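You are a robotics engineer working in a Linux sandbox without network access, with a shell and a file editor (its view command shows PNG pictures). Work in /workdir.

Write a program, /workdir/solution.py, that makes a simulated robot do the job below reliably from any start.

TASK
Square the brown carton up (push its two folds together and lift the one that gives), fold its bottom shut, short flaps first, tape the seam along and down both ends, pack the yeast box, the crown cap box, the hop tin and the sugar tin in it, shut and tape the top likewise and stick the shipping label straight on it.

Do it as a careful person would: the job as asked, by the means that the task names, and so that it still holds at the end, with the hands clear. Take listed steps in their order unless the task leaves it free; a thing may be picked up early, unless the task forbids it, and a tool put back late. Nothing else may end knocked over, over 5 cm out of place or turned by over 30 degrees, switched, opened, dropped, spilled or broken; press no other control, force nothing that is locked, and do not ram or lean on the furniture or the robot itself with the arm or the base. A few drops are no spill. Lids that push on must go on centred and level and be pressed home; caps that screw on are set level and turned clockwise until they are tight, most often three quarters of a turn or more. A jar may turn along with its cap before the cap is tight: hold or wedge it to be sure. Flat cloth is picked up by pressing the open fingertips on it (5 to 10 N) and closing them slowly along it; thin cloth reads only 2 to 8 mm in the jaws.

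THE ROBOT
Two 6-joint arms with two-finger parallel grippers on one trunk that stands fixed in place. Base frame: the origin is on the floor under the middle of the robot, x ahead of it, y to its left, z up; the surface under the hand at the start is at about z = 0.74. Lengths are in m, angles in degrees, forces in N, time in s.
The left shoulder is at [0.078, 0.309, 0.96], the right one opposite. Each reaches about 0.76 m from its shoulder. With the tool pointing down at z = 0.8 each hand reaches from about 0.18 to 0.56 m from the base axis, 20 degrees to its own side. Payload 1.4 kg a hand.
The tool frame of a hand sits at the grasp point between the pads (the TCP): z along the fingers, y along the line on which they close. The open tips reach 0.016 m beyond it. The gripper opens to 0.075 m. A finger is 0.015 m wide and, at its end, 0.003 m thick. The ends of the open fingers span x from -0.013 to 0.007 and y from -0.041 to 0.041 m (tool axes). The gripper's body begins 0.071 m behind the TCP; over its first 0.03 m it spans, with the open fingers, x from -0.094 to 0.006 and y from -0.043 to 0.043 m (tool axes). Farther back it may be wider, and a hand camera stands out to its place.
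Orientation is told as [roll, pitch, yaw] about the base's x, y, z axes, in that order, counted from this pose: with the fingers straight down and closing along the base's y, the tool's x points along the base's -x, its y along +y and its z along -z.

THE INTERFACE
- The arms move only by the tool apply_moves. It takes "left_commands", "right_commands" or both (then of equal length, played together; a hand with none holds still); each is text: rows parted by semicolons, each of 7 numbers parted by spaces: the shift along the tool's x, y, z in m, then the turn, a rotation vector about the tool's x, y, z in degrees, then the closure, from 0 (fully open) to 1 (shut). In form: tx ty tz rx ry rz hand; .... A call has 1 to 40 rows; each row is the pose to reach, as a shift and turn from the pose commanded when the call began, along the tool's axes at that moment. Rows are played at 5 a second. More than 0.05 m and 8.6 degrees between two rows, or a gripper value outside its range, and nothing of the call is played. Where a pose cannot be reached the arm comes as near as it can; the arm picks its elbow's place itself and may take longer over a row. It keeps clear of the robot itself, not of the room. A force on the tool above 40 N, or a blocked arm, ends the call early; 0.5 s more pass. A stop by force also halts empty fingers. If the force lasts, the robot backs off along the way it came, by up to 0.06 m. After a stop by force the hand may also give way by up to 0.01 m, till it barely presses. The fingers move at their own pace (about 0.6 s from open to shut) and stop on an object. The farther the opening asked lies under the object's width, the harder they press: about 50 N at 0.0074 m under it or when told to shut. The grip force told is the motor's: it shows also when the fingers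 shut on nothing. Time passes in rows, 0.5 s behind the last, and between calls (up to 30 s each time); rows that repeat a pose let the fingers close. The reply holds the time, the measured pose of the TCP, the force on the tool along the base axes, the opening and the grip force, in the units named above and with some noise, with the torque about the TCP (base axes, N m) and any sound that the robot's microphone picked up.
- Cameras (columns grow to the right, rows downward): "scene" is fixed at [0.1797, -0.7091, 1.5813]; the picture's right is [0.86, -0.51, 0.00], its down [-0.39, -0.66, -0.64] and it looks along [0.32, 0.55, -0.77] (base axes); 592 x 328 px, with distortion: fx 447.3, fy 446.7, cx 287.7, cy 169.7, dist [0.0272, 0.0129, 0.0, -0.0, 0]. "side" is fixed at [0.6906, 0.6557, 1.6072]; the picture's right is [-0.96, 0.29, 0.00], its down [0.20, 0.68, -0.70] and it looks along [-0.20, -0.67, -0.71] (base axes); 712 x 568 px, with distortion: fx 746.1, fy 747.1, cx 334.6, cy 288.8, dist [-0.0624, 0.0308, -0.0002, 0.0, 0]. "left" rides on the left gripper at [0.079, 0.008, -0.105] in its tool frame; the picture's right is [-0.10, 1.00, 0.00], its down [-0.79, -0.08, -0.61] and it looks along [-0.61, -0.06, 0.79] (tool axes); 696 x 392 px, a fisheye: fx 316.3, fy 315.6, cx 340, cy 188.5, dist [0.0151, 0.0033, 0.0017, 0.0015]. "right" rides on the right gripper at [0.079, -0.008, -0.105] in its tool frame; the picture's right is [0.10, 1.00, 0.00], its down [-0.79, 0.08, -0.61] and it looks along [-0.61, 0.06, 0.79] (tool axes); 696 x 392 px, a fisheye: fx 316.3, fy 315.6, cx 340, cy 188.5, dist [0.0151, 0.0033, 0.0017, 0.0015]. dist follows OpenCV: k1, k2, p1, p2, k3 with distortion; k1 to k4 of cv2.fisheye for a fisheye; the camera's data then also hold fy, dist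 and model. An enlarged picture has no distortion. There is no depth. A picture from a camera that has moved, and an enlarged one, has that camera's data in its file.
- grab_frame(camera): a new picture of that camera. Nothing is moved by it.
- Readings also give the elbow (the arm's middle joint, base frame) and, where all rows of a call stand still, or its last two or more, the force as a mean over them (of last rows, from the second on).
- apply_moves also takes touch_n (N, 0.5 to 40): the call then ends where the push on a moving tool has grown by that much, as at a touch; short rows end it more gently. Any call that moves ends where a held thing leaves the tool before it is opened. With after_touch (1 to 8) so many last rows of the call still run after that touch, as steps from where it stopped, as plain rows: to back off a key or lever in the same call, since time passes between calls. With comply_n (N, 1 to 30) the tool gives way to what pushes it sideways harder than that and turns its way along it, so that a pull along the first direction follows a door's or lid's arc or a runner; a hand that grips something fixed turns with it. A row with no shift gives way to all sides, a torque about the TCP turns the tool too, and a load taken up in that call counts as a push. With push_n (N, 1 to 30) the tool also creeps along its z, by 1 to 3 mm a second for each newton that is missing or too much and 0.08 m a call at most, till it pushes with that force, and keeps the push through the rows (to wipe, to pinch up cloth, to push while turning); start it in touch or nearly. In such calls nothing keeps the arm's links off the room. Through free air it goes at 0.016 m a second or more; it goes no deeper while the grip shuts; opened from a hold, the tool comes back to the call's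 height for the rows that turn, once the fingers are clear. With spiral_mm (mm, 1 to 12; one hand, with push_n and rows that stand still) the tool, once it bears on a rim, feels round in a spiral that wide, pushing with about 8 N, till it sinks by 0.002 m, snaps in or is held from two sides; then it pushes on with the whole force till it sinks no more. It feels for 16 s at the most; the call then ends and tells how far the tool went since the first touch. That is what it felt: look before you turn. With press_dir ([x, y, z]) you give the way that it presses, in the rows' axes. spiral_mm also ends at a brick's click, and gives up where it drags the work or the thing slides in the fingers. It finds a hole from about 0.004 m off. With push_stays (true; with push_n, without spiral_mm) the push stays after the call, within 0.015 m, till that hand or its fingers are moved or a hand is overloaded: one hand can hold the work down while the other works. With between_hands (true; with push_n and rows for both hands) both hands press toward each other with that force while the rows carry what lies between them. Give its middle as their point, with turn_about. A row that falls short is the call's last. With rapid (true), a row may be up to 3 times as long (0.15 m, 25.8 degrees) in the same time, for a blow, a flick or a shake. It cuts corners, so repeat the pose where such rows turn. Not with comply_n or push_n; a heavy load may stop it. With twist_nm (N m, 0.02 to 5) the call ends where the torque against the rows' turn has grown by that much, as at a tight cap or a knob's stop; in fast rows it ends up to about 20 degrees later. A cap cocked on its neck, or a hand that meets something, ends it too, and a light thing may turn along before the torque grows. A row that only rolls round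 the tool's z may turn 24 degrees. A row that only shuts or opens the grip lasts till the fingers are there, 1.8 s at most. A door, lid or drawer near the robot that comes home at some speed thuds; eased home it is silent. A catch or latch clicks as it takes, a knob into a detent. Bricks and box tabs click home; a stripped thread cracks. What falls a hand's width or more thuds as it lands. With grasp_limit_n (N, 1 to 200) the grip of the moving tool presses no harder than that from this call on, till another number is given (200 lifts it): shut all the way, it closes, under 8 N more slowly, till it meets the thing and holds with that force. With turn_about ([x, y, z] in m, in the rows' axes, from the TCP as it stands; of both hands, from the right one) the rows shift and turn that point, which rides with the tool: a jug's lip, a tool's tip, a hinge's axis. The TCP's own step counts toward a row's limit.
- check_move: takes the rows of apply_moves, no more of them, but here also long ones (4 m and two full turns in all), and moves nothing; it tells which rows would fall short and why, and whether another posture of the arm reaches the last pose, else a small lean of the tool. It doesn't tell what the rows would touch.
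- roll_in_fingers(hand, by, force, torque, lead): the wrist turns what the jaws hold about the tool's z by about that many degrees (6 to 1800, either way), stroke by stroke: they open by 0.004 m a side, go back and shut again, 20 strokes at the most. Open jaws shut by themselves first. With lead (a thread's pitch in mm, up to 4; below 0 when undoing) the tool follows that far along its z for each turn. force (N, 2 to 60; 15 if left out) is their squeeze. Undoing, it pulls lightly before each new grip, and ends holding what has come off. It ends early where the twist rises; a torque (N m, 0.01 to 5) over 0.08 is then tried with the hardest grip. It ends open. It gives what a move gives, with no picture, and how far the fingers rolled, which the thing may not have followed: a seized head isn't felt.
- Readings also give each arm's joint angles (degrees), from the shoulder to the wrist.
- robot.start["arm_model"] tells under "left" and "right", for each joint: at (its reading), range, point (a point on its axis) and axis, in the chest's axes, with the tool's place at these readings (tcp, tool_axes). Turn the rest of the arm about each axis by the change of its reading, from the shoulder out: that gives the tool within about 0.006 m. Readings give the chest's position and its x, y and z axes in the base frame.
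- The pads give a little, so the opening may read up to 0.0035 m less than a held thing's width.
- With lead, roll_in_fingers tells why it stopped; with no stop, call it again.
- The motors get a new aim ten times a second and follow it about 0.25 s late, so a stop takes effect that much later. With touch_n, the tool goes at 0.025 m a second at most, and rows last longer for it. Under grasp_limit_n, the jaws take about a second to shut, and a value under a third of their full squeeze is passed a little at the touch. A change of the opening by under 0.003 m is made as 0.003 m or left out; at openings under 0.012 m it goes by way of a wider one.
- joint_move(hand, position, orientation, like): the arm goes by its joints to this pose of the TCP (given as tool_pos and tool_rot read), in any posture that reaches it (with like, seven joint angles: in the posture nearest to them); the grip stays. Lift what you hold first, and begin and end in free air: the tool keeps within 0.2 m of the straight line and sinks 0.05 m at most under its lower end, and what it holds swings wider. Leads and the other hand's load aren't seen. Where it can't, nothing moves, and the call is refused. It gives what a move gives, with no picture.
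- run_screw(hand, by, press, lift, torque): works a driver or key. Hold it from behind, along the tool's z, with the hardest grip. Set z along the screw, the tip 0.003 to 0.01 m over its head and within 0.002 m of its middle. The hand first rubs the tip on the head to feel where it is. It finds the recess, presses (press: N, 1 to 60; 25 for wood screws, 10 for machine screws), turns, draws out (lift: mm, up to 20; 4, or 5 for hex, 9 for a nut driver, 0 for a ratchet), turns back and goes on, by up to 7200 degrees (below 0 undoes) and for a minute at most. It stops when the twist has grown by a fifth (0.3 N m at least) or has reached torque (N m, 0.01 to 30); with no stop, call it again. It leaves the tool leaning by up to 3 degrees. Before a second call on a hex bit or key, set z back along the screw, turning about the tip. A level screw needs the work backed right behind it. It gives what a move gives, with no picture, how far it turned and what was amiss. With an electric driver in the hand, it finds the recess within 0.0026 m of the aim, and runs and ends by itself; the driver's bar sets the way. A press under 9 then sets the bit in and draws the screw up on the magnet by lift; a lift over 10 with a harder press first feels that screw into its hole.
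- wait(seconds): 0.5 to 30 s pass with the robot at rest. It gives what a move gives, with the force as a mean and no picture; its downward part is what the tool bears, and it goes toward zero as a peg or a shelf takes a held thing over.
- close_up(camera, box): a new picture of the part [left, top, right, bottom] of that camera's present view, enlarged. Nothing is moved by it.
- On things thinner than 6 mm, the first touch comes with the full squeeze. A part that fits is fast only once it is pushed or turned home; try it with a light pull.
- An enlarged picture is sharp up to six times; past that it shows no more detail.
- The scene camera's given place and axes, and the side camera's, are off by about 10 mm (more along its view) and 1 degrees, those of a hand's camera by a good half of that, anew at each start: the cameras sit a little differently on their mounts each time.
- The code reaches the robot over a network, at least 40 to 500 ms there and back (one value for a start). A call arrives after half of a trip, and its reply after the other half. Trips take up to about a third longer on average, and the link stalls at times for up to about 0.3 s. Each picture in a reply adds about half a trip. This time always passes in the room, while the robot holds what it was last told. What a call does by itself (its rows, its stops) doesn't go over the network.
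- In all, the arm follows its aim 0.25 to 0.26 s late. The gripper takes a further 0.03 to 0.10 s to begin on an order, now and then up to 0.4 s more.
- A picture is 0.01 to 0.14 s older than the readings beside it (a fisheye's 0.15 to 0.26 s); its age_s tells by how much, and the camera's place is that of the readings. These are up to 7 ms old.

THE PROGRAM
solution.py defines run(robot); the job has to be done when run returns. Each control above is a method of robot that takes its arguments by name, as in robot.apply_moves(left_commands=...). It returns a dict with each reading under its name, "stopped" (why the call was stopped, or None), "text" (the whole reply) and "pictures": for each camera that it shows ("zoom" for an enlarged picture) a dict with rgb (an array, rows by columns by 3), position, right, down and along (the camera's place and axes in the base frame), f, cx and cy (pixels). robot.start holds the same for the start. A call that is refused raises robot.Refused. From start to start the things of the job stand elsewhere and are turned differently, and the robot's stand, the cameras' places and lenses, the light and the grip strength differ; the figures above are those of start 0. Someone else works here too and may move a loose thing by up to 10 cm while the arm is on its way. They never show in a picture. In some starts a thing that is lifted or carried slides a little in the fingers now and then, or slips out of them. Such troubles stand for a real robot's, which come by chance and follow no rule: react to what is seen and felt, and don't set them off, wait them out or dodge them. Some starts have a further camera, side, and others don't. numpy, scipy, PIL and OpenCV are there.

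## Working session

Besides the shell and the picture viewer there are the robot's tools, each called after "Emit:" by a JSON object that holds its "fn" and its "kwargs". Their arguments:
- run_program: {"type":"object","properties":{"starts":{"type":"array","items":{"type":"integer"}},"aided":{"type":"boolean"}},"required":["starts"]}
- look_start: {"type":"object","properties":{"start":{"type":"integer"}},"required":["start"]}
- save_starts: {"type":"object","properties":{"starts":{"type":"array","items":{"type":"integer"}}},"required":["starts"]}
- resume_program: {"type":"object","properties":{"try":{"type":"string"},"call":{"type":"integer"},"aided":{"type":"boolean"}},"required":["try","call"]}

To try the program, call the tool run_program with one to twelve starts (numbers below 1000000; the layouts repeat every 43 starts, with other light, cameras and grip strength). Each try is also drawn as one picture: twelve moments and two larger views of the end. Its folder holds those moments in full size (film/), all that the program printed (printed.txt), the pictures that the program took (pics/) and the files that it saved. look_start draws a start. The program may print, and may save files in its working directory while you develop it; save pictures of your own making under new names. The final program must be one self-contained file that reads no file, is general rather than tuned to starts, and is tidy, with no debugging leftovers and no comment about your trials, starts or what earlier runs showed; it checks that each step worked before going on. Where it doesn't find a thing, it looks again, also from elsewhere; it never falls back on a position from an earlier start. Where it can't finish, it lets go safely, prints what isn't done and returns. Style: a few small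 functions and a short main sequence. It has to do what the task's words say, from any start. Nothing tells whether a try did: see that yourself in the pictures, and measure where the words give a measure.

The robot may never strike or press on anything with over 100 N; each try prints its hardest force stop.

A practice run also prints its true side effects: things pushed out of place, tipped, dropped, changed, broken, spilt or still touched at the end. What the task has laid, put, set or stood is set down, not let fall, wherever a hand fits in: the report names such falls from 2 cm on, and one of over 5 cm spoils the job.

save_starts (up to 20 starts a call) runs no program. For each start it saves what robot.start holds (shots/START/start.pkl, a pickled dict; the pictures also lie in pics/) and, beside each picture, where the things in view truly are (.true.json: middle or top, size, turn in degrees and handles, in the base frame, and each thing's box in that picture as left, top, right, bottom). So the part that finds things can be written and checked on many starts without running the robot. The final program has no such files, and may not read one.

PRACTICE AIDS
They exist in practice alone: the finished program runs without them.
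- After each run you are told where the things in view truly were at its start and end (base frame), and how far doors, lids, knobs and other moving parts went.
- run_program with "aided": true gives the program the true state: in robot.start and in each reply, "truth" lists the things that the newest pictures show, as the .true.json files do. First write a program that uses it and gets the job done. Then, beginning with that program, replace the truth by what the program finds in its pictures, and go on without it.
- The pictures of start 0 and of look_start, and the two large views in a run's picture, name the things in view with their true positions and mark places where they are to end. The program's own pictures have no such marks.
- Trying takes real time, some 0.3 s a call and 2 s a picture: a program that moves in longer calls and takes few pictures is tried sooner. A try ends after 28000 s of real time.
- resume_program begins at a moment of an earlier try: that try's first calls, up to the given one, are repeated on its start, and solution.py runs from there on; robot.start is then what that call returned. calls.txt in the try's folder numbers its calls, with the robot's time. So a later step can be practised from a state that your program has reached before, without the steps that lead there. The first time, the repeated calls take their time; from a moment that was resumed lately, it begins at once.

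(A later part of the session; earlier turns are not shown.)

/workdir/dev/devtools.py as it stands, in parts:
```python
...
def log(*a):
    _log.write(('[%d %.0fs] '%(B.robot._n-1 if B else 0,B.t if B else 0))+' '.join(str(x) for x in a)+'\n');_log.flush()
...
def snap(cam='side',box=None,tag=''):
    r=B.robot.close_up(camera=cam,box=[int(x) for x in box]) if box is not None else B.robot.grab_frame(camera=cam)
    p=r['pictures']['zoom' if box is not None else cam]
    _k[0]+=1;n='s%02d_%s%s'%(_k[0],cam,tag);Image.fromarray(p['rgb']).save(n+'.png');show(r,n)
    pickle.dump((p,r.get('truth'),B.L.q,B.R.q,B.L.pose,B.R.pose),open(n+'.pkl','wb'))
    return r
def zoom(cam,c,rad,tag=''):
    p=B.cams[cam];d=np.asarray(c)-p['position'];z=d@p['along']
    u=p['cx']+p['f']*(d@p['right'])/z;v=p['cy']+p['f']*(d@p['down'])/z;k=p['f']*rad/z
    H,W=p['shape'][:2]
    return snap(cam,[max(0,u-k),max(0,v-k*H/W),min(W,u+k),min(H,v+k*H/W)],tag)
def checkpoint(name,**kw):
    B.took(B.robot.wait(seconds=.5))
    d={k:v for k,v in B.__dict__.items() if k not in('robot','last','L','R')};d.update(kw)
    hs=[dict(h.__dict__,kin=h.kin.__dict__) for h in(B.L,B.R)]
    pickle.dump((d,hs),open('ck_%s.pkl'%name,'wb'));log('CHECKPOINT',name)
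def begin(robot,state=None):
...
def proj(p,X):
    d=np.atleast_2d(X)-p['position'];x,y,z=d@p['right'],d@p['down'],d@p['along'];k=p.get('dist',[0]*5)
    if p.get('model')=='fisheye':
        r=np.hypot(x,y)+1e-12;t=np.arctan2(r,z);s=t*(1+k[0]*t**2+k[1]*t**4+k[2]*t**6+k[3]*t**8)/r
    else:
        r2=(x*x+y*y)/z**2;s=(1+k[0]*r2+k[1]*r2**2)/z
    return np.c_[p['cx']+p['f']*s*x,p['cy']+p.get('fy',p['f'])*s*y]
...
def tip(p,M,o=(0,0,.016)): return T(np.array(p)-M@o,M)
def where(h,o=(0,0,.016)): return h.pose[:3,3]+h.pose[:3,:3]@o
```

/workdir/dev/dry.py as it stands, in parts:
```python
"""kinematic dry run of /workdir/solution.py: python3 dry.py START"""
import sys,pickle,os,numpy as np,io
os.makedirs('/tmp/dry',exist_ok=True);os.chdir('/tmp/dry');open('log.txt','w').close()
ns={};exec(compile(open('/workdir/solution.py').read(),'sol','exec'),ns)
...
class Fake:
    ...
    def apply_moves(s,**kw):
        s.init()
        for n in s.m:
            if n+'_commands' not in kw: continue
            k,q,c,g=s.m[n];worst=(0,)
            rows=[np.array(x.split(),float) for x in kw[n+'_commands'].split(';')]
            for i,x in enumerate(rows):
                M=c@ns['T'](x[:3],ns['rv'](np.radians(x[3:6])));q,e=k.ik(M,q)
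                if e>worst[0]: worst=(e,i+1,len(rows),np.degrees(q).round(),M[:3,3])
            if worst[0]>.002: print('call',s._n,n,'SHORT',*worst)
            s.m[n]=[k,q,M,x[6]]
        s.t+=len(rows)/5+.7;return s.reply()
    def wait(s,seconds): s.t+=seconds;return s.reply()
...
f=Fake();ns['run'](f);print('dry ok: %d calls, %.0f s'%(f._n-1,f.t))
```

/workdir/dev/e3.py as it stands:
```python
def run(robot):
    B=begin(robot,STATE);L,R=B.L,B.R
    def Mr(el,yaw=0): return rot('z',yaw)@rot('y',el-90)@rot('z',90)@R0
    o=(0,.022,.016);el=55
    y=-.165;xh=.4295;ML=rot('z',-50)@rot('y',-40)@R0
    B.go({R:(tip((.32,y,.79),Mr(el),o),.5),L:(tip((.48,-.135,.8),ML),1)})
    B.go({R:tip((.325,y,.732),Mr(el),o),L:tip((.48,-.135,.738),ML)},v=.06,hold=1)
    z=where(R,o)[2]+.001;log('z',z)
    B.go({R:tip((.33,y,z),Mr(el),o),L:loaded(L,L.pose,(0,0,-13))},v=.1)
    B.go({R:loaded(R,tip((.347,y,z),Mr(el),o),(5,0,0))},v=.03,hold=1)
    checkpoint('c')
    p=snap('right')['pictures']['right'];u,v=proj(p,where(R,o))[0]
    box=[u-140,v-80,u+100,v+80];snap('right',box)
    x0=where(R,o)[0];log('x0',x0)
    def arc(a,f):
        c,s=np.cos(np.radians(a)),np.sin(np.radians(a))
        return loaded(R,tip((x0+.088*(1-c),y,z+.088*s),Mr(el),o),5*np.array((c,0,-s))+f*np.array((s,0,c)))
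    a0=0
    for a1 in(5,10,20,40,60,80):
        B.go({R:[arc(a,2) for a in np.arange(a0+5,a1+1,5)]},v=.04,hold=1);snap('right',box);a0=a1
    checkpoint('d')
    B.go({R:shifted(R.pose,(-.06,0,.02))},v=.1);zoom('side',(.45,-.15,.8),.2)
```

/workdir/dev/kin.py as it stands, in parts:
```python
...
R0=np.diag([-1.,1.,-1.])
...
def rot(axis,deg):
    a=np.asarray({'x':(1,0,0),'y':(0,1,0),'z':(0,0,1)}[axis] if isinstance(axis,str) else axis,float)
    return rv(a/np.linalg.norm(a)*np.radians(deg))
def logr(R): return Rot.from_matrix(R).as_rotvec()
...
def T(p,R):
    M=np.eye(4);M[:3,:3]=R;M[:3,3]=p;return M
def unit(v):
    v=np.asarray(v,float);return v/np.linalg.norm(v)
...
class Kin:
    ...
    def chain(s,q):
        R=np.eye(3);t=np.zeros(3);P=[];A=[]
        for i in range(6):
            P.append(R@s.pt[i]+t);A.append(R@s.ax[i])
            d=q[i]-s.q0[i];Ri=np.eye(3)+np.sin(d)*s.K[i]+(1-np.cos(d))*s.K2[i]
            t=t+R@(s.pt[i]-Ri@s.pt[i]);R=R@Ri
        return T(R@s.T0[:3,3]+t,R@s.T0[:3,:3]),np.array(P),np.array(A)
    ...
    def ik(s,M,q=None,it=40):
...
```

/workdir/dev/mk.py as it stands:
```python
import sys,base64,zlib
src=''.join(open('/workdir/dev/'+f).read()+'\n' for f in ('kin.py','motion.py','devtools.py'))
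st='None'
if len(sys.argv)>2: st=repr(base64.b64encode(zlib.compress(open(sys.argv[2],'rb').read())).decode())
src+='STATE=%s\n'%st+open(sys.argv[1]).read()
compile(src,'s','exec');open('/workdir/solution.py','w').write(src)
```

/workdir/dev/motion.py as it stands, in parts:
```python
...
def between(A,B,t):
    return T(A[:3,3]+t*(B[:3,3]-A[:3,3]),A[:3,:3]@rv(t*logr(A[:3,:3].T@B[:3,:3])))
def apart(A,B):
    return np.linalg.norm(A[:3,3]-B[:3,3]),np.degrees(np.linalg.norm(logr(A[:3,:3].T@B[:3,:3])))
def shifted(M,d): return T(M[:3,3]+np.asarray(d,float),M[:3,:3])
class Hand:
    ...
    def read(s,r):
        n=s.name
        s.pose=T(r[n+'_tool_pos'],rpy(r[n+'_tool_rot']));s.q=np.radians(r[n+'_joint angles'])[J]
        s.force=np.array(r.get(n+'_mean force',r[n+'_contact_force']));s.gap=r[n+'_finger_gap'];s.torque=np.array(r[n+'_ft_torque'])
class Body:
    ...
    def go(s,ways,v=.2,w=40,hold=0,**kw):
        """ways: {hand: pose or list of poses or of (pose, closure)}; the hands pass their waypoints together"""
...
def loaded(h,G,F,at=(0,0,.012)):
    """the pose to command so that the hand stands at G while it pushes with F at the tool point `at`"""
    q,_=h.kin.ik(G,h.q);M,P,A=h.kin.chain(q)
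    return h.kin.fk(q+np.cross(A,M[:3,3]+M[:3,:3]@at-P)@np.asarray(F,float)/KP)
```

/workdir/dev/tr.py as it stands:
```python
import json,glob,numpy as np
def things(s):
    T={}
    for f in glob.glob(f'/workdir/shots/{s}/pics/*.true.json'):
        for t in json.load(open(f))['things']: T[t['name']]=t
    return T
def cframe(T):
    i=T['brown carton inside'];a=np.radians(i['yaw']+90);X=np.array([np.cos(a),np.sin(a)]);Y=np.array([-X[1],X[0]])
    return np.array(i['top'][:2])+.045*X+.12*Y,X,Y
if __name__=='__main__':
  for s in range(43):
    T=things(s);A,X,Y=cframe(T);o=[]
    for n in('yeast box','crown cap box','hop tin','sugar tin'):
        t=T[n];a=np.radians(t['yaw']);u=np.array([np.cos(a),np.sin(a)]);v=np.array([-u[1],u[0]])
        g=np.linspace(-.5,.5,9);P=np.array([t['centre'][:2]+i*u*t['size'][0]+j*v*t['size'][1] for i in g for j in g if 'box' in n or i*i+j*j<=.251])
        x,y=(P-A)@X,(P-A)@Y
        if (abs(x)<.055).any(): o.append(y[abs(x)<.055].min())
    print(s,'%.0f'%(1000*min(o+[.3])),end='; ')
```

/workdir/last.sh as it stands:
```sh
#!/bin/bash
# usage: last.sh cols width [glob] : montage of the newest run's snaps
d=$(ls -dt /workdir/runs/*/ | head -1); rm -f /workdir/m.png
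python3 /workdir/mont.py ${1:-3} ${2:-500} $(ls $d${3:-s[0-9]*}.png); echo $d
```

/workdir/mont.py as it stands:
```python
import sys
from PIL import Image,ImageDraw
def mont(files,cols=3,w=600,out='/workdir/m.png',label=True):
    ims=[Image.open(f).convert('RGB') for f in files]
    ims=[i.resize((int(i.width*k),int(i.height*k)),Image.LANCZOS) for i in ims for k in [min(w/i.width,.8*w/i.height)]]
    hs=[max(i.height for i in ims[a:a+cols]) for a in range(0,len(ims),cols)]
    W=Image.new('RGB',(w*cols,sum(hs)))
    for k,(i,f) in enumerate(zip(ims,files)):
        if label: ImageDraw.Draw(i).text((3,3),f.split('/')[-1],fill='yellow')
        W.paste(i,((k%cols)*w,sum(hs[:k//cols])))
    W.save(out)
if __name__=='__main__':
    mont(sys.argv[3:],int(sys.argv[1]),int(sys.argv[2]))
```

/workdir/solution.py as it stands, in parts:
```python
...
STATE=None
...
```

View /workdir/m.png

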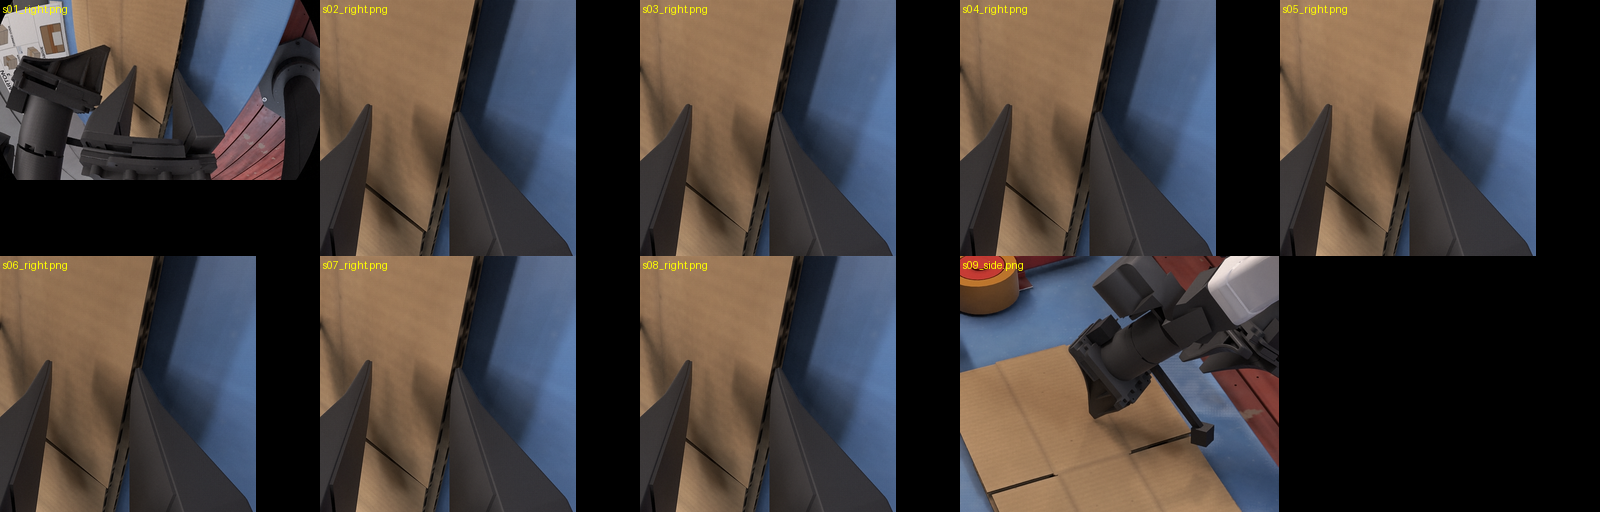

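```bash
cd /workdir/dev; cat > e4.py <<'E'
def run(robot):
    B=begin(robot,STATE);L,R=B.L,B.R
    rng=np.random.default_rng(1);out=[]
    def rows(h,Ms,c):
        inv=np.linalg.inv(h.cmd)
        return ';'.join(' '.join('%.5f'%v for v in (*(inv@M)[:3,3],*np.degrees(logr((inv@M)[:3,:3])),c)) for M in Ms)
    def path(h,M0,M1,q,n=12):
        for t in np.linspace(0,1,n+1)[1:]:
            q,e=h.kin.ik(between(M0,M1,t),q,25)
            if e>1e-3 or abs(q[3])>1.5: return None
        return q
    def rand(side):
        return rot('z',rng.uniform(-60,20)*side)@rot((np.cos(a:=rng.uniform(0,6.3)),np.sin(a),0),rng.uniform(0,75))@rot('z',rng.uniform(-100,100))@R0
    while len(out)<420:
        c=np.array([rng.uniform(.28,.48),rng.uniform(-.12,.12),rng.uniform(.76,.98)])
        a,b,sg=(L,R,1) if rng.random()<.5 else (R,L,-1)
        if len(out)<320:
            MA=T(c,rand(sg));qa=path(a,a.cmd,MA,a.q)
            Rb=rand(-sg);M1=T(c+rng.normal(0,.05,3)+(0,0,.03),Rb)
            M0=shifted(M1,(rng.uniform(-.1,.05),-sg*.25,rng.uniform(-.05,.1)))
        else:
            MA=a.cmd;qa=a.q
            Rb=rot('z',rng.uniform(-60,60))@rot('y',-rng.uniform(20,95))@rot('z',rng.uniform(-100,100))@R0
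            M0=T((.48,rng.uniform(-.15,.1)*sg,.92),Rb);M1=shifted(M0,(-rng.uniform(.1,.3),0,-rng.uniform(0,.18)))
        if qa is None: continue
        qb=path(b,b.cmd,M0,b.q)
        if qb is None or path(b,M0,M1,qb,6) is None: continue
        ca,cb=rng.choice([0,1.]),rng.choice([0,1.])
        Ms=[between(M0,M1,t) for t in np.linspace(0,1,30)]
        try: r=robot.check_move(**{a.name+'_commands':rows(a,[a.cmd]+[MA]*30,ca),b.name+'_commands':rows(b,[M0]+Ms,cb)})
        except robot.Refused as e: r={'text':'REFUSED '+str(e)}
        out.append((a.name,qa,ca,b.name,qb,cb,Ms,r['text']))
        if len(out)<4: log(r.keys(),r['text'])
    pickle.dump(out,open('coll.pkl','wb'))
E
python3 mk.py e4.py
```

```text
(no output)
```

Emit:
{"fn": "run_program", "kwargs": {"starts": [5]}}

```text
start 5: the program ran to its end; ended at 107 s after 420 calls; force stops 0; side effects: none; picture: runs/022_start5/film.png
truly, at the start (base frame, m): brown carton middle [0.48, -0.025, 0.742], turned -90.0 degrees; yeast box middle [0.635, 0.355, 0.755], turned -146.0 degrees; brown carton inside top [0.435, -0.025, 0.828], turned -90.0 degrees; crown cap box middle [0.475, 0.292, 0.76], turned 67.0 degrees; hop tin middle [0.674, 0.058, 0.76], turned -66.0 degrees; sugar tin middle [0.636, 0.208, 0.759], turned 87.0 degrees; shipping label middle [0.665, -0.38, 0.815], turned -90.0 degrees; brown carton back bottom flap middle [0.386, -0.195, 0.752], turned to 0.0 degrees (shut 90.0, open 0.0); brown carton front bottom flap middle [0.386, -0.025, 0.742], turned to 0.0 degrees (shut 90.0, open 0.0); brown carton left bottom flap middle [0.39, 0.01, 0.749], turned to 0.0 degrees (shut 90.0, open 0.0); brown carton right bottom flap middle [0.39, -0.23, 0.745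], turned to -0.0 degrees (shut 90.0, open 0.0); brown carton back wall middle [0.48, -0.195, 0.752], turned to 178.0 degrees (shut 90.0, open 0.0); brown carton left wall middle [0.48, 0.01, 0.749], turned to 2.0 degrees (shut 90.0, open 0.0); brown carton right wall middle [0.48, -0.23, 0.745], turned to 2.0 degrees (shut 90.0, open 0.0); brown carton back top flap middle [0.574, -0.195, 0.752], turned to 0.0 degrees (shut 90.0, open 0.0); brown carton front top flap middle [0.574, -0.025, 0.742], turned to 0.0 degrees (shut 90.0, open 0.0)
truly, at the end (base frame, m): brown carton middle [0.48, -0.025, 0.742], turned -90.0 degrees; yeast box middle [0.635, 0.355, 0.755], turned -146.0 degrees; brown carton inside top [0.435, -0.025, 0.828], turned -90.0 degrees; crown cap box middle [0.475, 0.292, 0.76], turned 67.0 degrees; hop tin middle [0.674, 0.058, 0.76], turned -66.0 degrees; sugar tin middle [0.636, 0.208, 0.759], turned 87.0 degrees; shipping label middle [0.665, -0.38, 0.815], turned -90.0 degrees; brown carton back bottom flap middle [0.386, -0.195, 0.752], turned to 0.0 degrees (shut 90.0, open 0.0); brown carton front bottom flap middle [0.386, -0.025, 0.742], turned to 0.0 degrees (shut 90.0, open 0.0); brown carton left bottom flap middle [0.39, 0.01, 0.749], turned to 0.0 degrees (shut 90.0, open 0.0); brown carton right bottom flap middle [0.39, -0.23, 0.745], turned to -0.0 degrees (shut 90.0, open 0.0); brown carton back wall middle [0.48, -0.195, 0.752], turned to 178.0 degrees (shut 90.0, open 0.0); brown carton left wall middle [0.48, 0.01, 0.749], turned to 2.0 degrees (shut 90.0, open 0.0); brown carton right wall middle [0.48, -0.23, 0.745], turned to 2.0 degrees (shut 90.0, open 0.0); brown carton back top flap middle [0.574, -0.195, 0.752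], turned to 0.0 degrees (shut 90.0, open 0.0); brown carton front top flap middle [0.574, -0.025, 0.742], turned to 0.0 degrees (shut 90.0, open 0.0)
truly, parts that move: brown carton back bottom flap turns from 90 (shut) to 0 (open) degrees: 0 at the start, 0 to 0 on the way, 0 at the end; brown carton front bottom flap turns from 90 (shut) to 0 (open) degrees: 0 at the start, 0 to 0 on the way, 0 at the end; brown carton left bottom flap turns from 90 (shut) to 0 (open) degrees: 0 at the start, 0 to 0 on the way, 0 at the end; brown carton right bottom flap turns from 90 (shut) to 0 (open) degrees: -0 at the start, -0 to -0 on the way, -0 at the end; brown carton back wall turns from 90 (shut) to 0 (open) degrees: 178 at the start, 178 to 178 on the way, 178 at the end; brown carton left wall turns from 90 (shut) to 0 (open) degrees: 2 at the start, 2 to 2 on the way, 2 at the end; brown carton right wall turns from 90 (shut) to 0 (open) degrees: 2 at the start, 2 to 2 on the way, 2 at the end; brown carton back top flap turns from 90 (shut) to 0 (open) degrees: 0 at the start, 0 to 0 on the way, 0 at the end
```

```bash
cd /workdir; cut -c1-700 runs/022_start5/log.txt
```

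```text
[1 0s] dict_keys(['stopped', 'text', 'left hand would fall short', 'right hand would fall short', 'pictures']) left hand would fall short: row 2, 3, 4 (row 2: the arm would meet the other arm; short by 0.014 m and 2.0 degrees; no clear posture reaches the last pose from here; it does with the tool turned by [5.0, -10.0, -10.0] degrees about the base axes)
right hand would fall short: row 3, 4 (row 3: the arm would meet the other arm; short by 0.009 m and 0.0 degrees; another posture of the arm reaches the last pose)
[2 0s] dict_keys(['stopped', 'text', 'every row is in reach', 'pictures']) every row is in reach
[3 0s] dict_keys(['stopped', 'text', 'every row is in reach', 'pictures']) every row is in reach
```

```bash
cd /workdir/dev; python3 - <<'E'
import pickle,re,collections
D=pickle.load(open('../runs/022_start5/coll.pkl','rb'))
C=collections.Counter();ex={}
for a,qa,ca,b,qb,cb,Ms,t in D:
    k=[]
    for l in t.split('\n'):
        m=re.match(r'(\w+) hand would fall short: row (\d+).*?\(row \d+: ([^;]*)',l)
        if m: k.append(('a' if m[1]==a else 'b',int(m[2])>2,m[3][:34]))
    C[tuple(k)]+=1;ex[tuple(k)]=t
for k,v in C.most_common(12): print(v,k)
print(ex[(('b',True,'the arm would meet the other arm'),)][:400] if (('b',True,'the arm would meet the other arm'),) in ex else '')
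E
```

```text
188 (('b', True, 'the arm would meet the other arm'),)
152 ()
33 (('b', True, "the arm would meet the robot's bod"),)
20 (('b', False, "the arm would meet the robot's bod"),)
10 (('b', False, 'the arm would meet the other arm'),)
5 (('b', True, 'the arm would meet the other arm'), ('a', False, 'the arm would meet the other arm'))
4 (('a', False, 'the arm would meet the other arm'), ('b', True, 'the arm would meet the other arm'))
4 (('a', False, "the arm would meet the robot's bod"),)
1 (('a', False, "the arm would meet the robot's bod"), ('b', True, 'the arm would meet the other arm'))
1 (('a', False, 'the arm would meet the other arm'),)
1 (('a', False, 'the arm would meet the other arm'), ('b', False, "the arm would meet the robot's bod"))
1 (('b', True, 'the arm would meet the other arm'), ('a', False, "the arm would meet the robot's bod"))
left hand would fall short: row 7 (row 7: the arm would meet the other arm; short by 0.003 m and 0.0 degrees; another posture of the arm reaches the last pose)
```

```bash
cd /workdir/dev; cat > fitcoll.py <<'E'
import pickle,re,numpy as np
from kin import *
exec(open('motion.py').read())
st=pickle.load(open('/workdir/shots/5/start.pkl','rb'))
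K={h:Kin(st,h) for h in('left','right')}
def frames(k,q):
    M,P,A=k.chain(q);F=[]
    for i in(1,2):
        x=unit(P[i+1]-P[i]);F.append(T(P[i],np.c_[x,A[1],np.cross(x,A[1])]))
    F.append(T(P[4],np.c_[A[4],A[1],np.cross(A[4],A[1])]))
    F.append(T(P[5],np.c_[A[4],np.cross(A[5],A[4]),A[5]]))
    return F+[M]
if __name__=='__main__':
  k=K['right'];F=frames(k,k.q0);print([f.round(2).tolist() for f in F]); print(k.ax.round(2))
  D=pickle.load(open('../runs/022_start5/coll.pkl','rb'));S=[]
  for a,qa,ca,b,qb,cb,Ms,t in D:
    if a+' hand would' in t: continue
    m=re.match(r'\w+ hand would fall short: row (\d+).*?\(row \d+: ([^;]*); short by ([\d.]+) m',t)
    n=30;kind=None
    if m:
        n=int(m[1])-2;kind='arm' if 'other arm' in m[2] else 'body' if 'body' in m[2] else None
        if n<1 or kind is None: continue
    q=qb;Fa=frames(K[a],qa)
    for i in range(n):
        q,_=K[b].ik(Ms[i],q)
        if (n-i)%4==2: S.append((None,Fa,ca,frames(K[b],q),cb))
    if kind:
        step=apart(Ms[n-1],Ms[n])[0];q,_=K[b].ik(between(Ms[n-1],Ms[n],np.clip(1-float(m[3])/step,0,1)),q)
        S.append((kind,Fa,ca,frames(K[b],q),cb))
  pickle.dump(S,open('/tmp/S.pkl','wb'));print(len(S))
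E
python3 fitcoll.py
```

```text
[[[0.27, -0.54, -0.79, 0.08], [0.18, 0.84, -0.51, -0.29], [0.95, 0.0, 0.33, 0.96], [0.0, 0.0, 0.0, 1.0]], [[0.84, -0.54, 0.04, 0.15], [0.54, 0.84, 0.02, -0.24], [-0.04, 0.0, 1.0, 1.21], [0.0, 0.0, 0.0, 1.0]], [[-0.84, -0.54, 0.0, 0.39], [-0.54, 0.84, 0.0, -0.08], [-0.01, 0.0, -1.0, 1.13], [0.0, 0.0, 0.0, 1.0]], [[-0.84, -0.54, 0.0, 0.36], [-0.54, 0.84, 0.01, -0.1], [-0.01, 0.01, -1.0, 1.09], [0.0, 0.0, 0.0, 1.0]], [[-1.0, -0.0, 0.0, 0.32], [-0.0, 1.0, 0.01, -0.1], [-0.0, 0.01, -1.0, 0.96], [0.0, 0.0, 0.0, 1.0]]]
[[ 0.    0.    1.  ]
 [-0.54  0.84  0.  ]
 [-0.54  0.84  0.  ]
 [-0.54  0.84  0.  ]
 [-0.84 -0.54 -0.01]
 [ 0.    0.01 -1.  ]]
2497
```

```bash
cd /workdir/dev; cat > fit2.py <<'E'
import pickle,numpy as np
from scipy.optimize import least_squares
np.set_printoptions(precision=3,suppress=True,linewidth=200)
S=pickle.load(open('/tmp/S.pkl','rb'))
# link, x,y,z, r, moves with finger (sign)
sp=[(0,x,0,0,.04,0) for x in(.1,.18,.264)]+[(1,.02,0,.04,.04,0)]+[(1,x,0,z,.035,0) for x,z in((.07,.04),(.12,.03),(.17,.02),(.21,.01),(.252,0))]
sp+=[(2,0,0,0,.04,0),(2,.02,0,-.04,.035,0),(3,0,0,-.035,.035,0),(4,-.044,0,-.13,.035,0),(4,-.044,0,-.1,.035,0)]
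sp+=[(4,x,y,-.085,.02,0) for x in(-.075,-.012) for y in(-.028,.028)]+[(4,.079,0,-.105,.018,0),(4,.035,0,-.12,.01,0)]
sp+=[(4,x,s*y,z,r,s) for s in(1,-1) for x,y,z,r in((-.003,.002,.008,.008),(-.008,.006,-.02,.012),(-.012,.01,-.052,.016),(-.04,.01,-.055,.016),(-.07,.01,-.063,.012))]
sp=np.array(sp);li=sp[:,0].astype(int);n=len(sp)
FA=np.array([s[1] for s in S])[:,li];FB=np.array([s[3] for s in S])[:,li];ca=np.array([s[2] for s in S]);cb=np.array([s[4] for s in S])
kind=np.array([str(s[0]) for s in S])
def pts(F,c,X):
    x=X[None,:,:3]+(1-c)[:,None,None]*sp[None,:,5:6]*np.array([0,.0375,0])
    return np.einsum('snij,snj->sni',F[:,:,:3,:3],x)+F[:,:,:3,3]
def model(X,m):
    a,b=pts(FA,ca,X),pts(FB,cb,X);d=a[:,:,None]-b[:,None];L=np.linalg.norm(d,axis=3);g=L-X[:,3][:,None]-X[:,3][None]-m
    k=g.reshape(len(S),-1).argmin(1);i,j=k//n,k%n;s=np.arange(len(S));u=d[s,i,j]/L[s,i,j,None]
    Jm=np.zeros((len(S),n,4));Jm[s,i,:3]+=np.einsum('si,sij->sj',u,FA[s,i,:3,:3]);Jm[s,j,:3]-=np.einsum('si,sij->sj',u,FB[s,j,:3,:3]);Jm[s,i,3]-=1;Jm[s,j,3]-=1
    return g[s,i,j],np.c_[Jm.reshape(len(S),-1),-np.ones(len(S))],b,i,j
X=sp[:,1:5].copy();m=.02
for it in range(25):
    g,Jm,b,i,j=model(X,m);w=((kind=='arm')|(g<0))/np.sqrt(1+(g/.008)**2)
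    A=np.r_[Jm*w[:,None],np.eye(4*n+1)*np.r_[np.full(4*n,.5),.01]];r=np.r_[g*w,.5*(X-sp[:,1:5]).ravel(),0]
    d=-.5*np.linalg.lstsq(A,r,rcond=None)[0];X+=d[:-1].reshape(n,4);m+=d[-1]
    if it%8==0: print(m,np.percentile(g[kind=='arm'],[0,5,25,50,75,95,100]),(g[kind=='None']<-.005).sum())
print(np.c_[li,X,np.bincount(np.r_[i[kind=='arm'],j[kind=='arm']],minlength=n)])
def box(p):
    e=np.maximum(np.abs(b-(p[0]-.1,0,(p[1]+p[2])/2))-(.1,.5,(p[1]-p[2])/2),0);g=(np.linalg.norm(e,axis=2)-X[:,3])[:,3:].min(1)
    return np.where(kind=='body',g,np.minimum(g,0))
o=least_squares(box,[.15,.92,.84],loss='soft_l1',f_scale=.005);print(o.x,np.sort(o.fun[kind=='body']),(o.fun[kind!='body']<-.005).sum())
pickle.dump((li,X,sp[:,5],m,o.x),open('spheres.pkl','wb'))
E
python3 fit2.py
```

```text
0.009949099855301083 [-0.06  -0.049 -0.031 -0.021 -0.009  0.013  0.035] 330
-0.010724435013589294 [-0.029 -0.013 -0.005  0.001  0.005  0.021  0.048] 38
-0.011401278388140583 [-0.02  -0.01  -0.002  0.001  0.007  0.02   0.046] 12
-0.012150093608813896 [-0.017 -0.01  -0.002  0.001  0.006  0.02   0.043] 4
[[  0.      0.1     0.      0.      0.04    0.   ]
 [  0.      0.179   0.005  -0.001   0.045   1.   ]
 [  0.      0.264   0.     -0.      0.04    0.   ]
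 [  1.      0.02    0.      0.04    0.04    0.   ]
 [  1.      0.07   -0.      0.04    0.035   0.   ]
 [  1.      0.117   0.015   0.031   0.05    1.   ]
 [  1.      0.17    0.      0.02    0.035   0.   ]
 [  1.      0.204  -0.011   0.008   0.047   3.   ]
 [  1.      0.25   -0.001  -0.002   0.063  24.   ]
 [  2.     -0.001  -0.002   0.002   0.053 125.   ]
 [  2.      0.029  -0.     -0.027   0.032  38.   ]
 [  3.      0.008   0.017  -0.03    0.027   4.   ]
 [  4.     -0.06   -0.005  -0.137   0.031   7.   ]
 [  4.     -0.048   0.001  -0.106   0.018   3.   ]
 [  4.     -0.088  -0.036  -0.067   0.015  18.   ]
 [  4.     -0.089   0.034  -0.072   0.017  32.   ]
 [  4.     -0.006  -0.038  -0.069   0.012  11.   ]
 [  4.     -0.019   0.033  -0.081   0.014   8.   ]
 [  4.      0.087   0.001  -0.109   0.012  24.   ]
 [  4.      0.033  -0.001  -0.109   0.004   4.   ]
 [  4.     -0.017   0.008   0.01    0.01    9.   ]
 [  4.     -0.004   0.002  -0.021   0.011   3.   ]
 [  4.     -0.004   0.011  -0.047   0.014   4.   ]
 [  4.     -0.05    0.032  -0.043   0.013  19.   ]
 [  4.     -0.072   0.016  -0.059   0.011   4.   ]
 [  4.      0.004   0.001   0.016   0.01    3.   ]
 [  4.     -0.011  -0.017  -0.014   0.015   8.   ]
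 [  4.      0.     -0.018  -0.042   0.01    4.   ]
 [  4.     -0.044  -0.015  -0.056   0.009   4.   ]
 [  4.     -0.081  -0.014  -0.062   0.015  15.   ]]
[ 0.173  0.852 -0.46 ] [-0.022 -0.014 -0.013 -0.013 -0.012 -0.011 -0.007 -0.005 -0.004 -0.003 -0.002 -0.001  0.     0.     0.001  0.001  0.001  0.001  0.001  0.001  0.004  0.005  0.007  0.007  0.007  0.008  0.008  0.012
  0.016  0.018  0.018  0.022  0.024] 5
```

```bash
cd /workdir/dev; grep -h "blocked" ../runs/*/log.txt | sed 's/.*stopped in/stopped in/' | cut -c1-400 | sort | uniq -c; cat > coll.py <<'E'
import pickle,numpy as np
from kin import *
LI,SX,SF,SM,BEAM=pickle.load(open('/workdir/dev/spheres.pkl','rb'))
def spheres(k,q,c):
    M,P,A=k.chain(q);F=[]
    for i in(1,2):
        x=unit(P[i+1]-P[i]);F.append(T(P[i],np.c_[x,A[1],np.cross(x,A[1])]))
    F+=[T(P[4],np.c_[A[4],A[1],np.cross(A[4],A[1])]),T(P[5],np.c_[A[4],np.cross(A[5],A[4]),A[5]]),M]
    F=np.array(F)[LI];x=SX[:,:3]+(1-c)*SF[:,None]*(0,.0375,0)
    return np.einsum('nij,nj->ni',F[:,:3,:3],x)+F[:,:3,3]
def arms(a,b):
    g=np.linalg.norm(a[:,None]-b[None],axis=2)-SX[:,3][:,None]-SX[:,3]-SM
    return g.min(),np.unravel_index(g.argmin(),g.shape)
def beam(a):
    e=np.maximum(np.c_[a[:,0]-.173,a[:,2]-.852],0);return (np.linalg.norm(e,axis=1)-SX[:,3])[3:].min()
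def table(a): return (a[:,2]-SX[:,3]-.74)[:20].min()
E
python3 - <<'E'
s=open('/workdir/dev/dry.py').read()
s=s.replace("import sys,pickle,os,numpy as np,io","import sys,pickle,os,numpy as np,io\nimport coll")
s=s.replace("        for n in s.m:\n            if n+'_commands' not in kw: continue","        Q={n:[(s.m[n][1],s.m[n][3])] for n in s.m}\n        for n in s.m:\n            if n+'_commands' not in kw: continue")
s=s.replace("q,e=k.ik(M,q)\n","q,e=k.ik(M,q);Q[n].append((q,x[6]))\n")
s=s.replace("        s.t+=len(rows)/5","""        W={}
        for i in range(1,len(rows)+1):
            P={n:coll.spheres(s.m[n][0],*Q[n][min(i,len(Q[n])-1)]) for n in Q}
            g,ij=coll.arms(P['left'],P['right'])
            for k,v in [('arms',(round(g,3),i,tuple(map(int,ij))))]+[(n+' '+f.__name__,(round(f(P[n]),3),i)) for n in P for f in(coll.beam,coll.table) if len(Q[n])>1]: W[k]=min(W.get(k,v),v)
        W={k:tuple(float(x) if isinstance(x,float) else x for x in v) for k,v in W.items() if v[0]<(.02 if k=='arms' else .012)}
        if W: print('call',s._n,'NEAR',W)
        s.t+=len(rows)/5""")
open('/workdir/dev/dry.py','w').write(s)
E
python3 mk.py e3.py; python3 dry.py 5
```

```text
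      1 stopped in row 5 (left hand): the arm was blocked (hand on something outside); the commanded pose is now the measured one
call 3 NEAR {'left table': (-0.016, 6)}
call 4 NEAR {'arms': (0.003, 7, (8, 9))}
call 8 NEAR {'arms': (-0.017, 5, (9, 29))}
call 10 NEAR {'arms': (-0.016, 1, (9, 29))}
call 12 NEAR {'arms': (-0.018, 2, (8, 14))}
call 14 NEAR {'arms': (-0.019, 1, (8, 14))}
call 16 NEAR {'arms': (-0.015, 1, (8, 14))}
call 18 NEAR {'arms': (-0.011, 2, (8, 15))}
call 21 NEAR {'arms': (-0.012, 3, (8, 14))}
dry ok: 22 calls, 22 s
```

```bash
cd /workdir/dev; cat > e3.py <<'E'
def run(robot):
    B=begin(robot,STATE);L,R=B.L,B.R
    def Mr(el,yaw=0): return rot('z',yaw)@rot('y',el-90)@rot('z',90)@R0
    o=(0,.022,.016);el=60;cx,cy=.38,.025
    y=cy-.145;e=cx-.1355;ML=rot('x',-18)@rot('z',-90)@R0;pl=np.array((cx+.035,cy-.06,0))
    B.go({R:(tip((e-.02,y,.79),Mr(el),o),.5),L:(tip(pl+(0,0,.8),ML),1)})
    B.go({R:tip((e-.015,y,.732),Mr(el),o),L:tip(pl+(0,0,.742),ML)},v=.06,hold=1)
    z=where(R,o)[2]+.001;log('z',z)
    B.go({R:tip((e-.012,y,z),Mr(el),o),L:loaded(L,L.pose,(0,0,-12))},v=.1)
    B.go({R:loaded(R,tip((e+.002,y,z),Mr(el),o),(4,0,0))},v=.03,hold=1)
    checkpoint('c')
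    p=snap('right')['pictures']['right'];u,v=proj(p,where(R,o))[0]
    box=[u-140,v-80,u+100,v+80];snap('right',box)
    x0=where(R,o)[0];log('x0',x0)
    def arc(a,f):
        c,s=np.cos(np.radians(a)),np.sin(np.radians(a))
        return loaded(R,tip((x0+.088*(1-c),y,z+.088*s),Mr(el),o),3*np.array((c,0,-s))+f*np.array((s,0,c)))
    a0=0
    for a1 in(5,10,20,40,60):
        B.go({R:[arc(a,2) for a in np.arange(a0+5,a1+1,5)]},v=.04,hold=1);snap('right',box);a0=a1
    checkpoint('d')
    B.go({R:shifted(R.pose,(-.06,0,.02))},v=.1);zoom('side',(cx,-.1,.8),.2)
E
python3 mk.py e3.py; python3 dry.py 38
```

```text
call 1 NEAR {'right beam': (-0.013, 12)}
call 2 NEAR {'right beam': (-0.017, 1)}
call 3 NEAR {'right beam': (-0.014, 1)}
call 4 NEAR {'right beam': (-0.008, 1)}
dry ok: 20 calls, 18 s
```

```bash
cd /workdir/dev; python3 -c "
from tr import *
for s in (3,8,11,12,15,22,27,30,33,34,41,39,17): T=things(s);print(s,T['brown carton']['centre'][:2],T['brown carton']['yaw'],end='; ')"; sed -i "s/cx,cy=.38,.025/cx,cy=.48,.075/; s/ML=rot('x',-18)/ML=rot('y',-8)@rot('x',-18)/; s/cx+.035/cx+.02/" e3.py;python3 mk.py e3.py; python3 dry.py 12
```

```text
3 [0.33, 0.075] -90.0; 8 [0.38, 0.025] -90.0; 11 [0.43, -0.025] -90.0; 12 [0.48, 0.075] -90.0; 15 [0.47, 0.005] -90.0; 22 [0.38, 0.025] -90.0; 27 [0.48, -0.075] -90.0; 30 [0.33, 0.025] -90.0; 33 [0.372, 0.014] -90.0; 34 [0.414, 0.075] -88.0; 41 [0.38, -0.075] -90.0; 39 [0.406, 0.029] -87.0; 17 [0.504, 0.02] -93.0; call 8 NEAR {'arms': (0.015, 3, (14, 26))}
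call 10 NEAR {'arms': (0.019, 1, (14, 26))}
call 12 NEAR {'arms': (0.015, 2, (7, 9))}
call 14 NEAR {'arms': (-0.001, 4, (7, 9))}
call 16 NEAR {'arms': (-0.016, 4, (7, 9))}
call 19 NEAR {'arms': (-0.007, 1, (8, 14))}
dry ok: 20 calls, 18 s
```

```bash
cd /workdir/dev; sed -i "s/rot('z',90)@R0$/rot('z',90)@R0@rot('y',-20)/" e3.py;python3 mk.py e3.py; python3 dry.py 12; grep play /tmp/dry/log.txt | cut -c1-120 | sed -n 2p; python3 -c "
from kin import *
print((rot('y',-30)@rot('z',90)@R0@rot('y',-20)).round(2))"
```

```text
call 14 NEAR {'arms': (0.019, 4, (8, 14))}
call 16 NEAR {'arms': (0.006, 4, (8, 14))}
call 19 NEAR {'arms': (0.013, 1, (8, 14))}
dry ok: 20 calls, 19 s
[2 5s] play 6  r [ 0.341 -0.075  0.756] err [0. 0. 0.] 0.0deg F [0 0 0] gap 0.0375 q [ 47  27 142 -25  96 -50] l [0.498 
[[ 0.17 -0.87  0.47]
 [-0.94  0.    0.34]
 [-0.3  -0.5  -0.81]]
```

Emit:
{"fn": "run_program", "kwargs": {"starts": [12], "aided": true}}

```text
start 12: the program ran to its end; ended at 25 s after 20 calls; force stops 1, the hardest at 40 N; side effects: kit carton back is still touched; picture: runs/023_start12/film.png
truly, at the start (base frame, m): brown carton middle [0.48, 0.075, 0.742], turned -90.0 degrees; yeast box middle [0.378, 0.305, 0.755], turned -171.0 degrees; brown carton inside top [0.435, 0.075, 0.828], turned -90.0 degrees; crown cap box middle [0.385, 0.469, 0.76], turned -155.0 degrees; hop tin middle [0.682, 0.282, 0.76], turned -85.0 degrees; sugar tin middle [0.568, 0.294, 0.759], turned 86.0 degrees; shipping label middle [0.665, -0.28, 0.815], turned -90.0 degrees; brown carton back bottom flap middle [0.386, -0.095, 0.752], turned to 0.0 degrees (shut 90.0, open 0.0); brown carton right bottom flap middle [0.39, -0.13, 0.745], turned to -0.0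 degrees (shut 90.0, open 0.0); brown carton front bottom flap middle [0.386, 0.075, 0.742], turned to 0.0 degrees (shut 90.0, open 0.0); brown carton left bottom flap middle [0.39, 0.11, 0.749], turned to 0.0 degrees (shut 90.0, open 0.0); brown carton back wall middle [0.48, -0.095, 0.752], turned to 178.0 degrees (shut 90.0, open 0.0); brown carton left wall middle [0.48, 0.11, 0.749], turned to 2.0 degrees (shut 90.0, open 0.0); brown carton right wall middle [0.48, -0.13, 0.745], turned to 2.0 degrees (shut 90.0, open 0.0); brown carton back top flap middle [0.574, -0.095, 0.752], turned to 0.0 degrees (shut 90.0, open 0.0); brown carton left top flap middle [0.57, 0.11, 0.749], turned to 0.0 degrees (shut 90.0, open 0.0)
truly, at the end (base frame, m): brown carton middle [0.485, 0.072, 0.742], turned -86.0 degrees; yeast box middle [0.378, 0.305, 0.755], turned -171.0 degrees; brown carton inside top [0.44, 0.069, 0.828], turned -86.0 degrees; crown cap box middle [0.385, 0.469, 0.76], turned -155.0 degrees; hop tin middle [0.682, 0.282, 0.76], turned -85.0 degrees; sugar tin middle [0.568, 0.294, 0.759], turned 86.0 degrees; shipping label middle [0.665, -0.28, 0.815], turned -90.0 degrees; brown carton left wall middle [0.482, 0.107, 0.749], turned to 2.0 degrees (shut 90.0, open 0.0); brown carton front top flap middle [0.578, 0.079, 0.742], turned to 0.9 degrees (shut 90.0, open 0.0); brown carton left top flap middle [0.572, 0.114, 0.749], turned to -0.9 degrees (shut 90.0, open 0.0); brown carton back bottom flap middle [0.404, -0.105, 0.751], turned to 0.4 degrees (shut 90.0, open 0.0); brown carton back wall middle [0.498, -0.097, 0.752], turned to 178.0 degrees (shut 90.0, open 0.0); brown carton front bottom flap middle [0.391, 0.065, 0.742], turned to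 -0.0 degrees (shut 90.0, open 0.0); brown carton right bottom flap middle [0.411, -0.139, 0.745], turned to -0.0 degrees (shut 90.0, open 0.0); brown carton left bottom flap middle [0.392, 0.1, 0.749], turned to 0.1 degrees (shut 90.0, open 0.0); brown carton back top flap middle [0.591, -0.09, 0.752], turned to -0.9 degrees (shut 90.0, open 0.0)
truly, parts that move: brown carton back bottom flap turns from 90 (shut) to 0 (open) degrees: 0 at the start, -14.3 to 0.4 on the way, 0.4 at the end; brown carton right bottom flap turns from 90 (shut) to 0 (open) degrees: -0 at the start, -0 to 2.2 on the way, -0 at the end; brown carton front bottom flap turns from 90 (shut) to 0 (open) degrees: 0 at the start, 0 to 0 on the way, -0 at the end; brown carton left bottom flap turns from 90 (shut) to 0 (open) degrees: 0 at the start, 0 to 0.1 on the way, 0.1 at the end; brown carton back wall turns from 90 (shut) to 0 (open) degrees: 178 at the start, 178 to 178 on the way, 178 at the end; brown carton left wall turns from 90 (shut) to 0 (open) degrees: 2 at the start, 2 to 2 on the way, 2 at the end; brown carton right wall turns from 90 (shut) to 0 (open) degrees: 2 at the start, 2 to 2 on the way, 2 at the end; brown carton back top flap turns from 90 (shut) to 0 (open) degrees: 0 at the start, -2.7 to 0 on the way, -0.9 at the end
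```

```bash
cd /workdir; cut -c1-280 runs/023_start12/log.txt; ./last.sh 4 320
```

```text
[1 3s] play 13  r [ 0.337 -0.075  0.816] err [1. 0. 2.] 0.8deg F [1.2 1.3 1.4] gap 0.0381 q [ 48  13 141  -9  97 -50] l [0.5   0.022 0.818] err [1. 2. 2.] 0.7deg F [ 3.  -2.6  0.5] gap 0.0 q [ 33  52  66  45  80 -56]
[2 5s] play 6  r [ 0.339 -0.075  0.77 ] err [0. 0. 0.] 0.0deg F [-2.   0.5  1.5] gap 0.0381 q [ 48  24 142 -21  97 -50] l [0.5   0.02  0.773] err [0. 0. 0.] 0.0deg F [ 1.3 -0.2 -0.7] gap 0.0 q [ 33  56  69  38  80 -56] stopped in row 6 (right hand): the force on the tool passed i
[2 5s] z 0.746888215970145
[3 7s] play 4  r [ 0.344 -0.077  0.77 ] err [ 0. -2. -1.] 0.3deg F [-1.8 -1.   0.9] gap 0.0381 q [ 46  24 142 -20  96 -51] l [0.497 0.022 0.768] err [ 34. -22.  44.] 9.1deg F [ 2.7 -0.3 12.4] gap 0.0 q [ 33  57  69  38  80 -56]
[4 9s] play 8  r [ 0.358 -0.079  0.771] err [-20.  -8. -15.] 5.1deg F [-5.1 -1.7  1. ] gap 0.0384 q [ 44  25 140 -19  95 -52]
[5 10s] CHECKPOINT c
[6 10s]    s01_right brown carton [0.482, 0.075, 0.742] y-89.0 t0; bw 178.0; lw 2.0; rw 2.0
[7 10s]    s02_right brown carton [0.482, 0.075, 0.742] y-89.0 t0; bw 178.0; lw 2.0; rw 2.0
[7 10s] x0 0.34643869809995137
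[8 13s] play 3  r [ 0.358 -0.078  0.775] err [-21. -11. -22.] 5.9deg F [-2.3 -0.4 -2.2] gap 0.0384 q [ 44  24 139 -18  95 -52]
[9 13s]    s03_right bbf -2.1; brown carton [0.482, 0.075, 0.742] y-89.0 t0; bw 178.0; lw 2.0; rbf 2.2; rw 2.0
[10 14s] play 2  r [ 0.359 -0.079  0.782] err [-21. -11. -22.] 5.5deg F [-2.2  0.8 -3.3] gap 0.0384 q [ 44  22 139 -16  95 -52]
[11 14s]    s04_right bbf -6.7; brown carton [0.482, 0.075, 0.742] y-89.0 t0; bw 178.0; lw 2.0; rw 2.0
[12 16s] play 3  r [ 0.361 -0.079  0.793] err [-22.  -9. -25.] 6.0deg F [-1.8 -0.4 -5.4] gap 0.0384 q [ 44  20 138 -12  94 -53]
[13 16s]    s05_right bbf -11.6; brown carton [0.482, 0.075, 0.742] y-88.0 t1; bw 178.0; lw 2.0; rw 2.0
[14 19s] play 5  r [ 0.366 -0.084  0.809] err [-28. -11. -30.] 7.3deg F [-2.5  0.  -5.8] gap 0.0384 q [ 42  17 134  -4  93 -54]
[15 19s]    s06_right bbf -14.3; brown carton [0.484, 0.073, 0.745] y-87.0 t3; btf -2.7; bw 178.0; ftf 3.2; ltf -2.7; lw 2.0
[16 21s] play 5  r [ 0.408 -0.077  0.842] err [ -4.  -1. -10.] 1.2deg F [ 1.2  1.7 -2.2] gap 0.0381 q [ 39  17 127   0  92 -57]
[17 21s]    s07_right brown carton [0.485, 0.072, 0.742] y-86.0 t0; bw 178.0; lw 2.0; rw 2.0
[18 23s] CHECKPOINT d
[19 25s] play 4  r [ 0.349 -0.076  0.86 ] err [ 1.  1. -2.] 0.7deg F [ 3.6  3.1 -1.8] gap 0.0381 q [ 46   6 136   2  96 -51]
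[20 25s]    s08_side brown carton [0.485, 0.072, 0.742] y-86.0 t0; bw 178.0; lw 2.0
/workdir/runs/023_start12/
```

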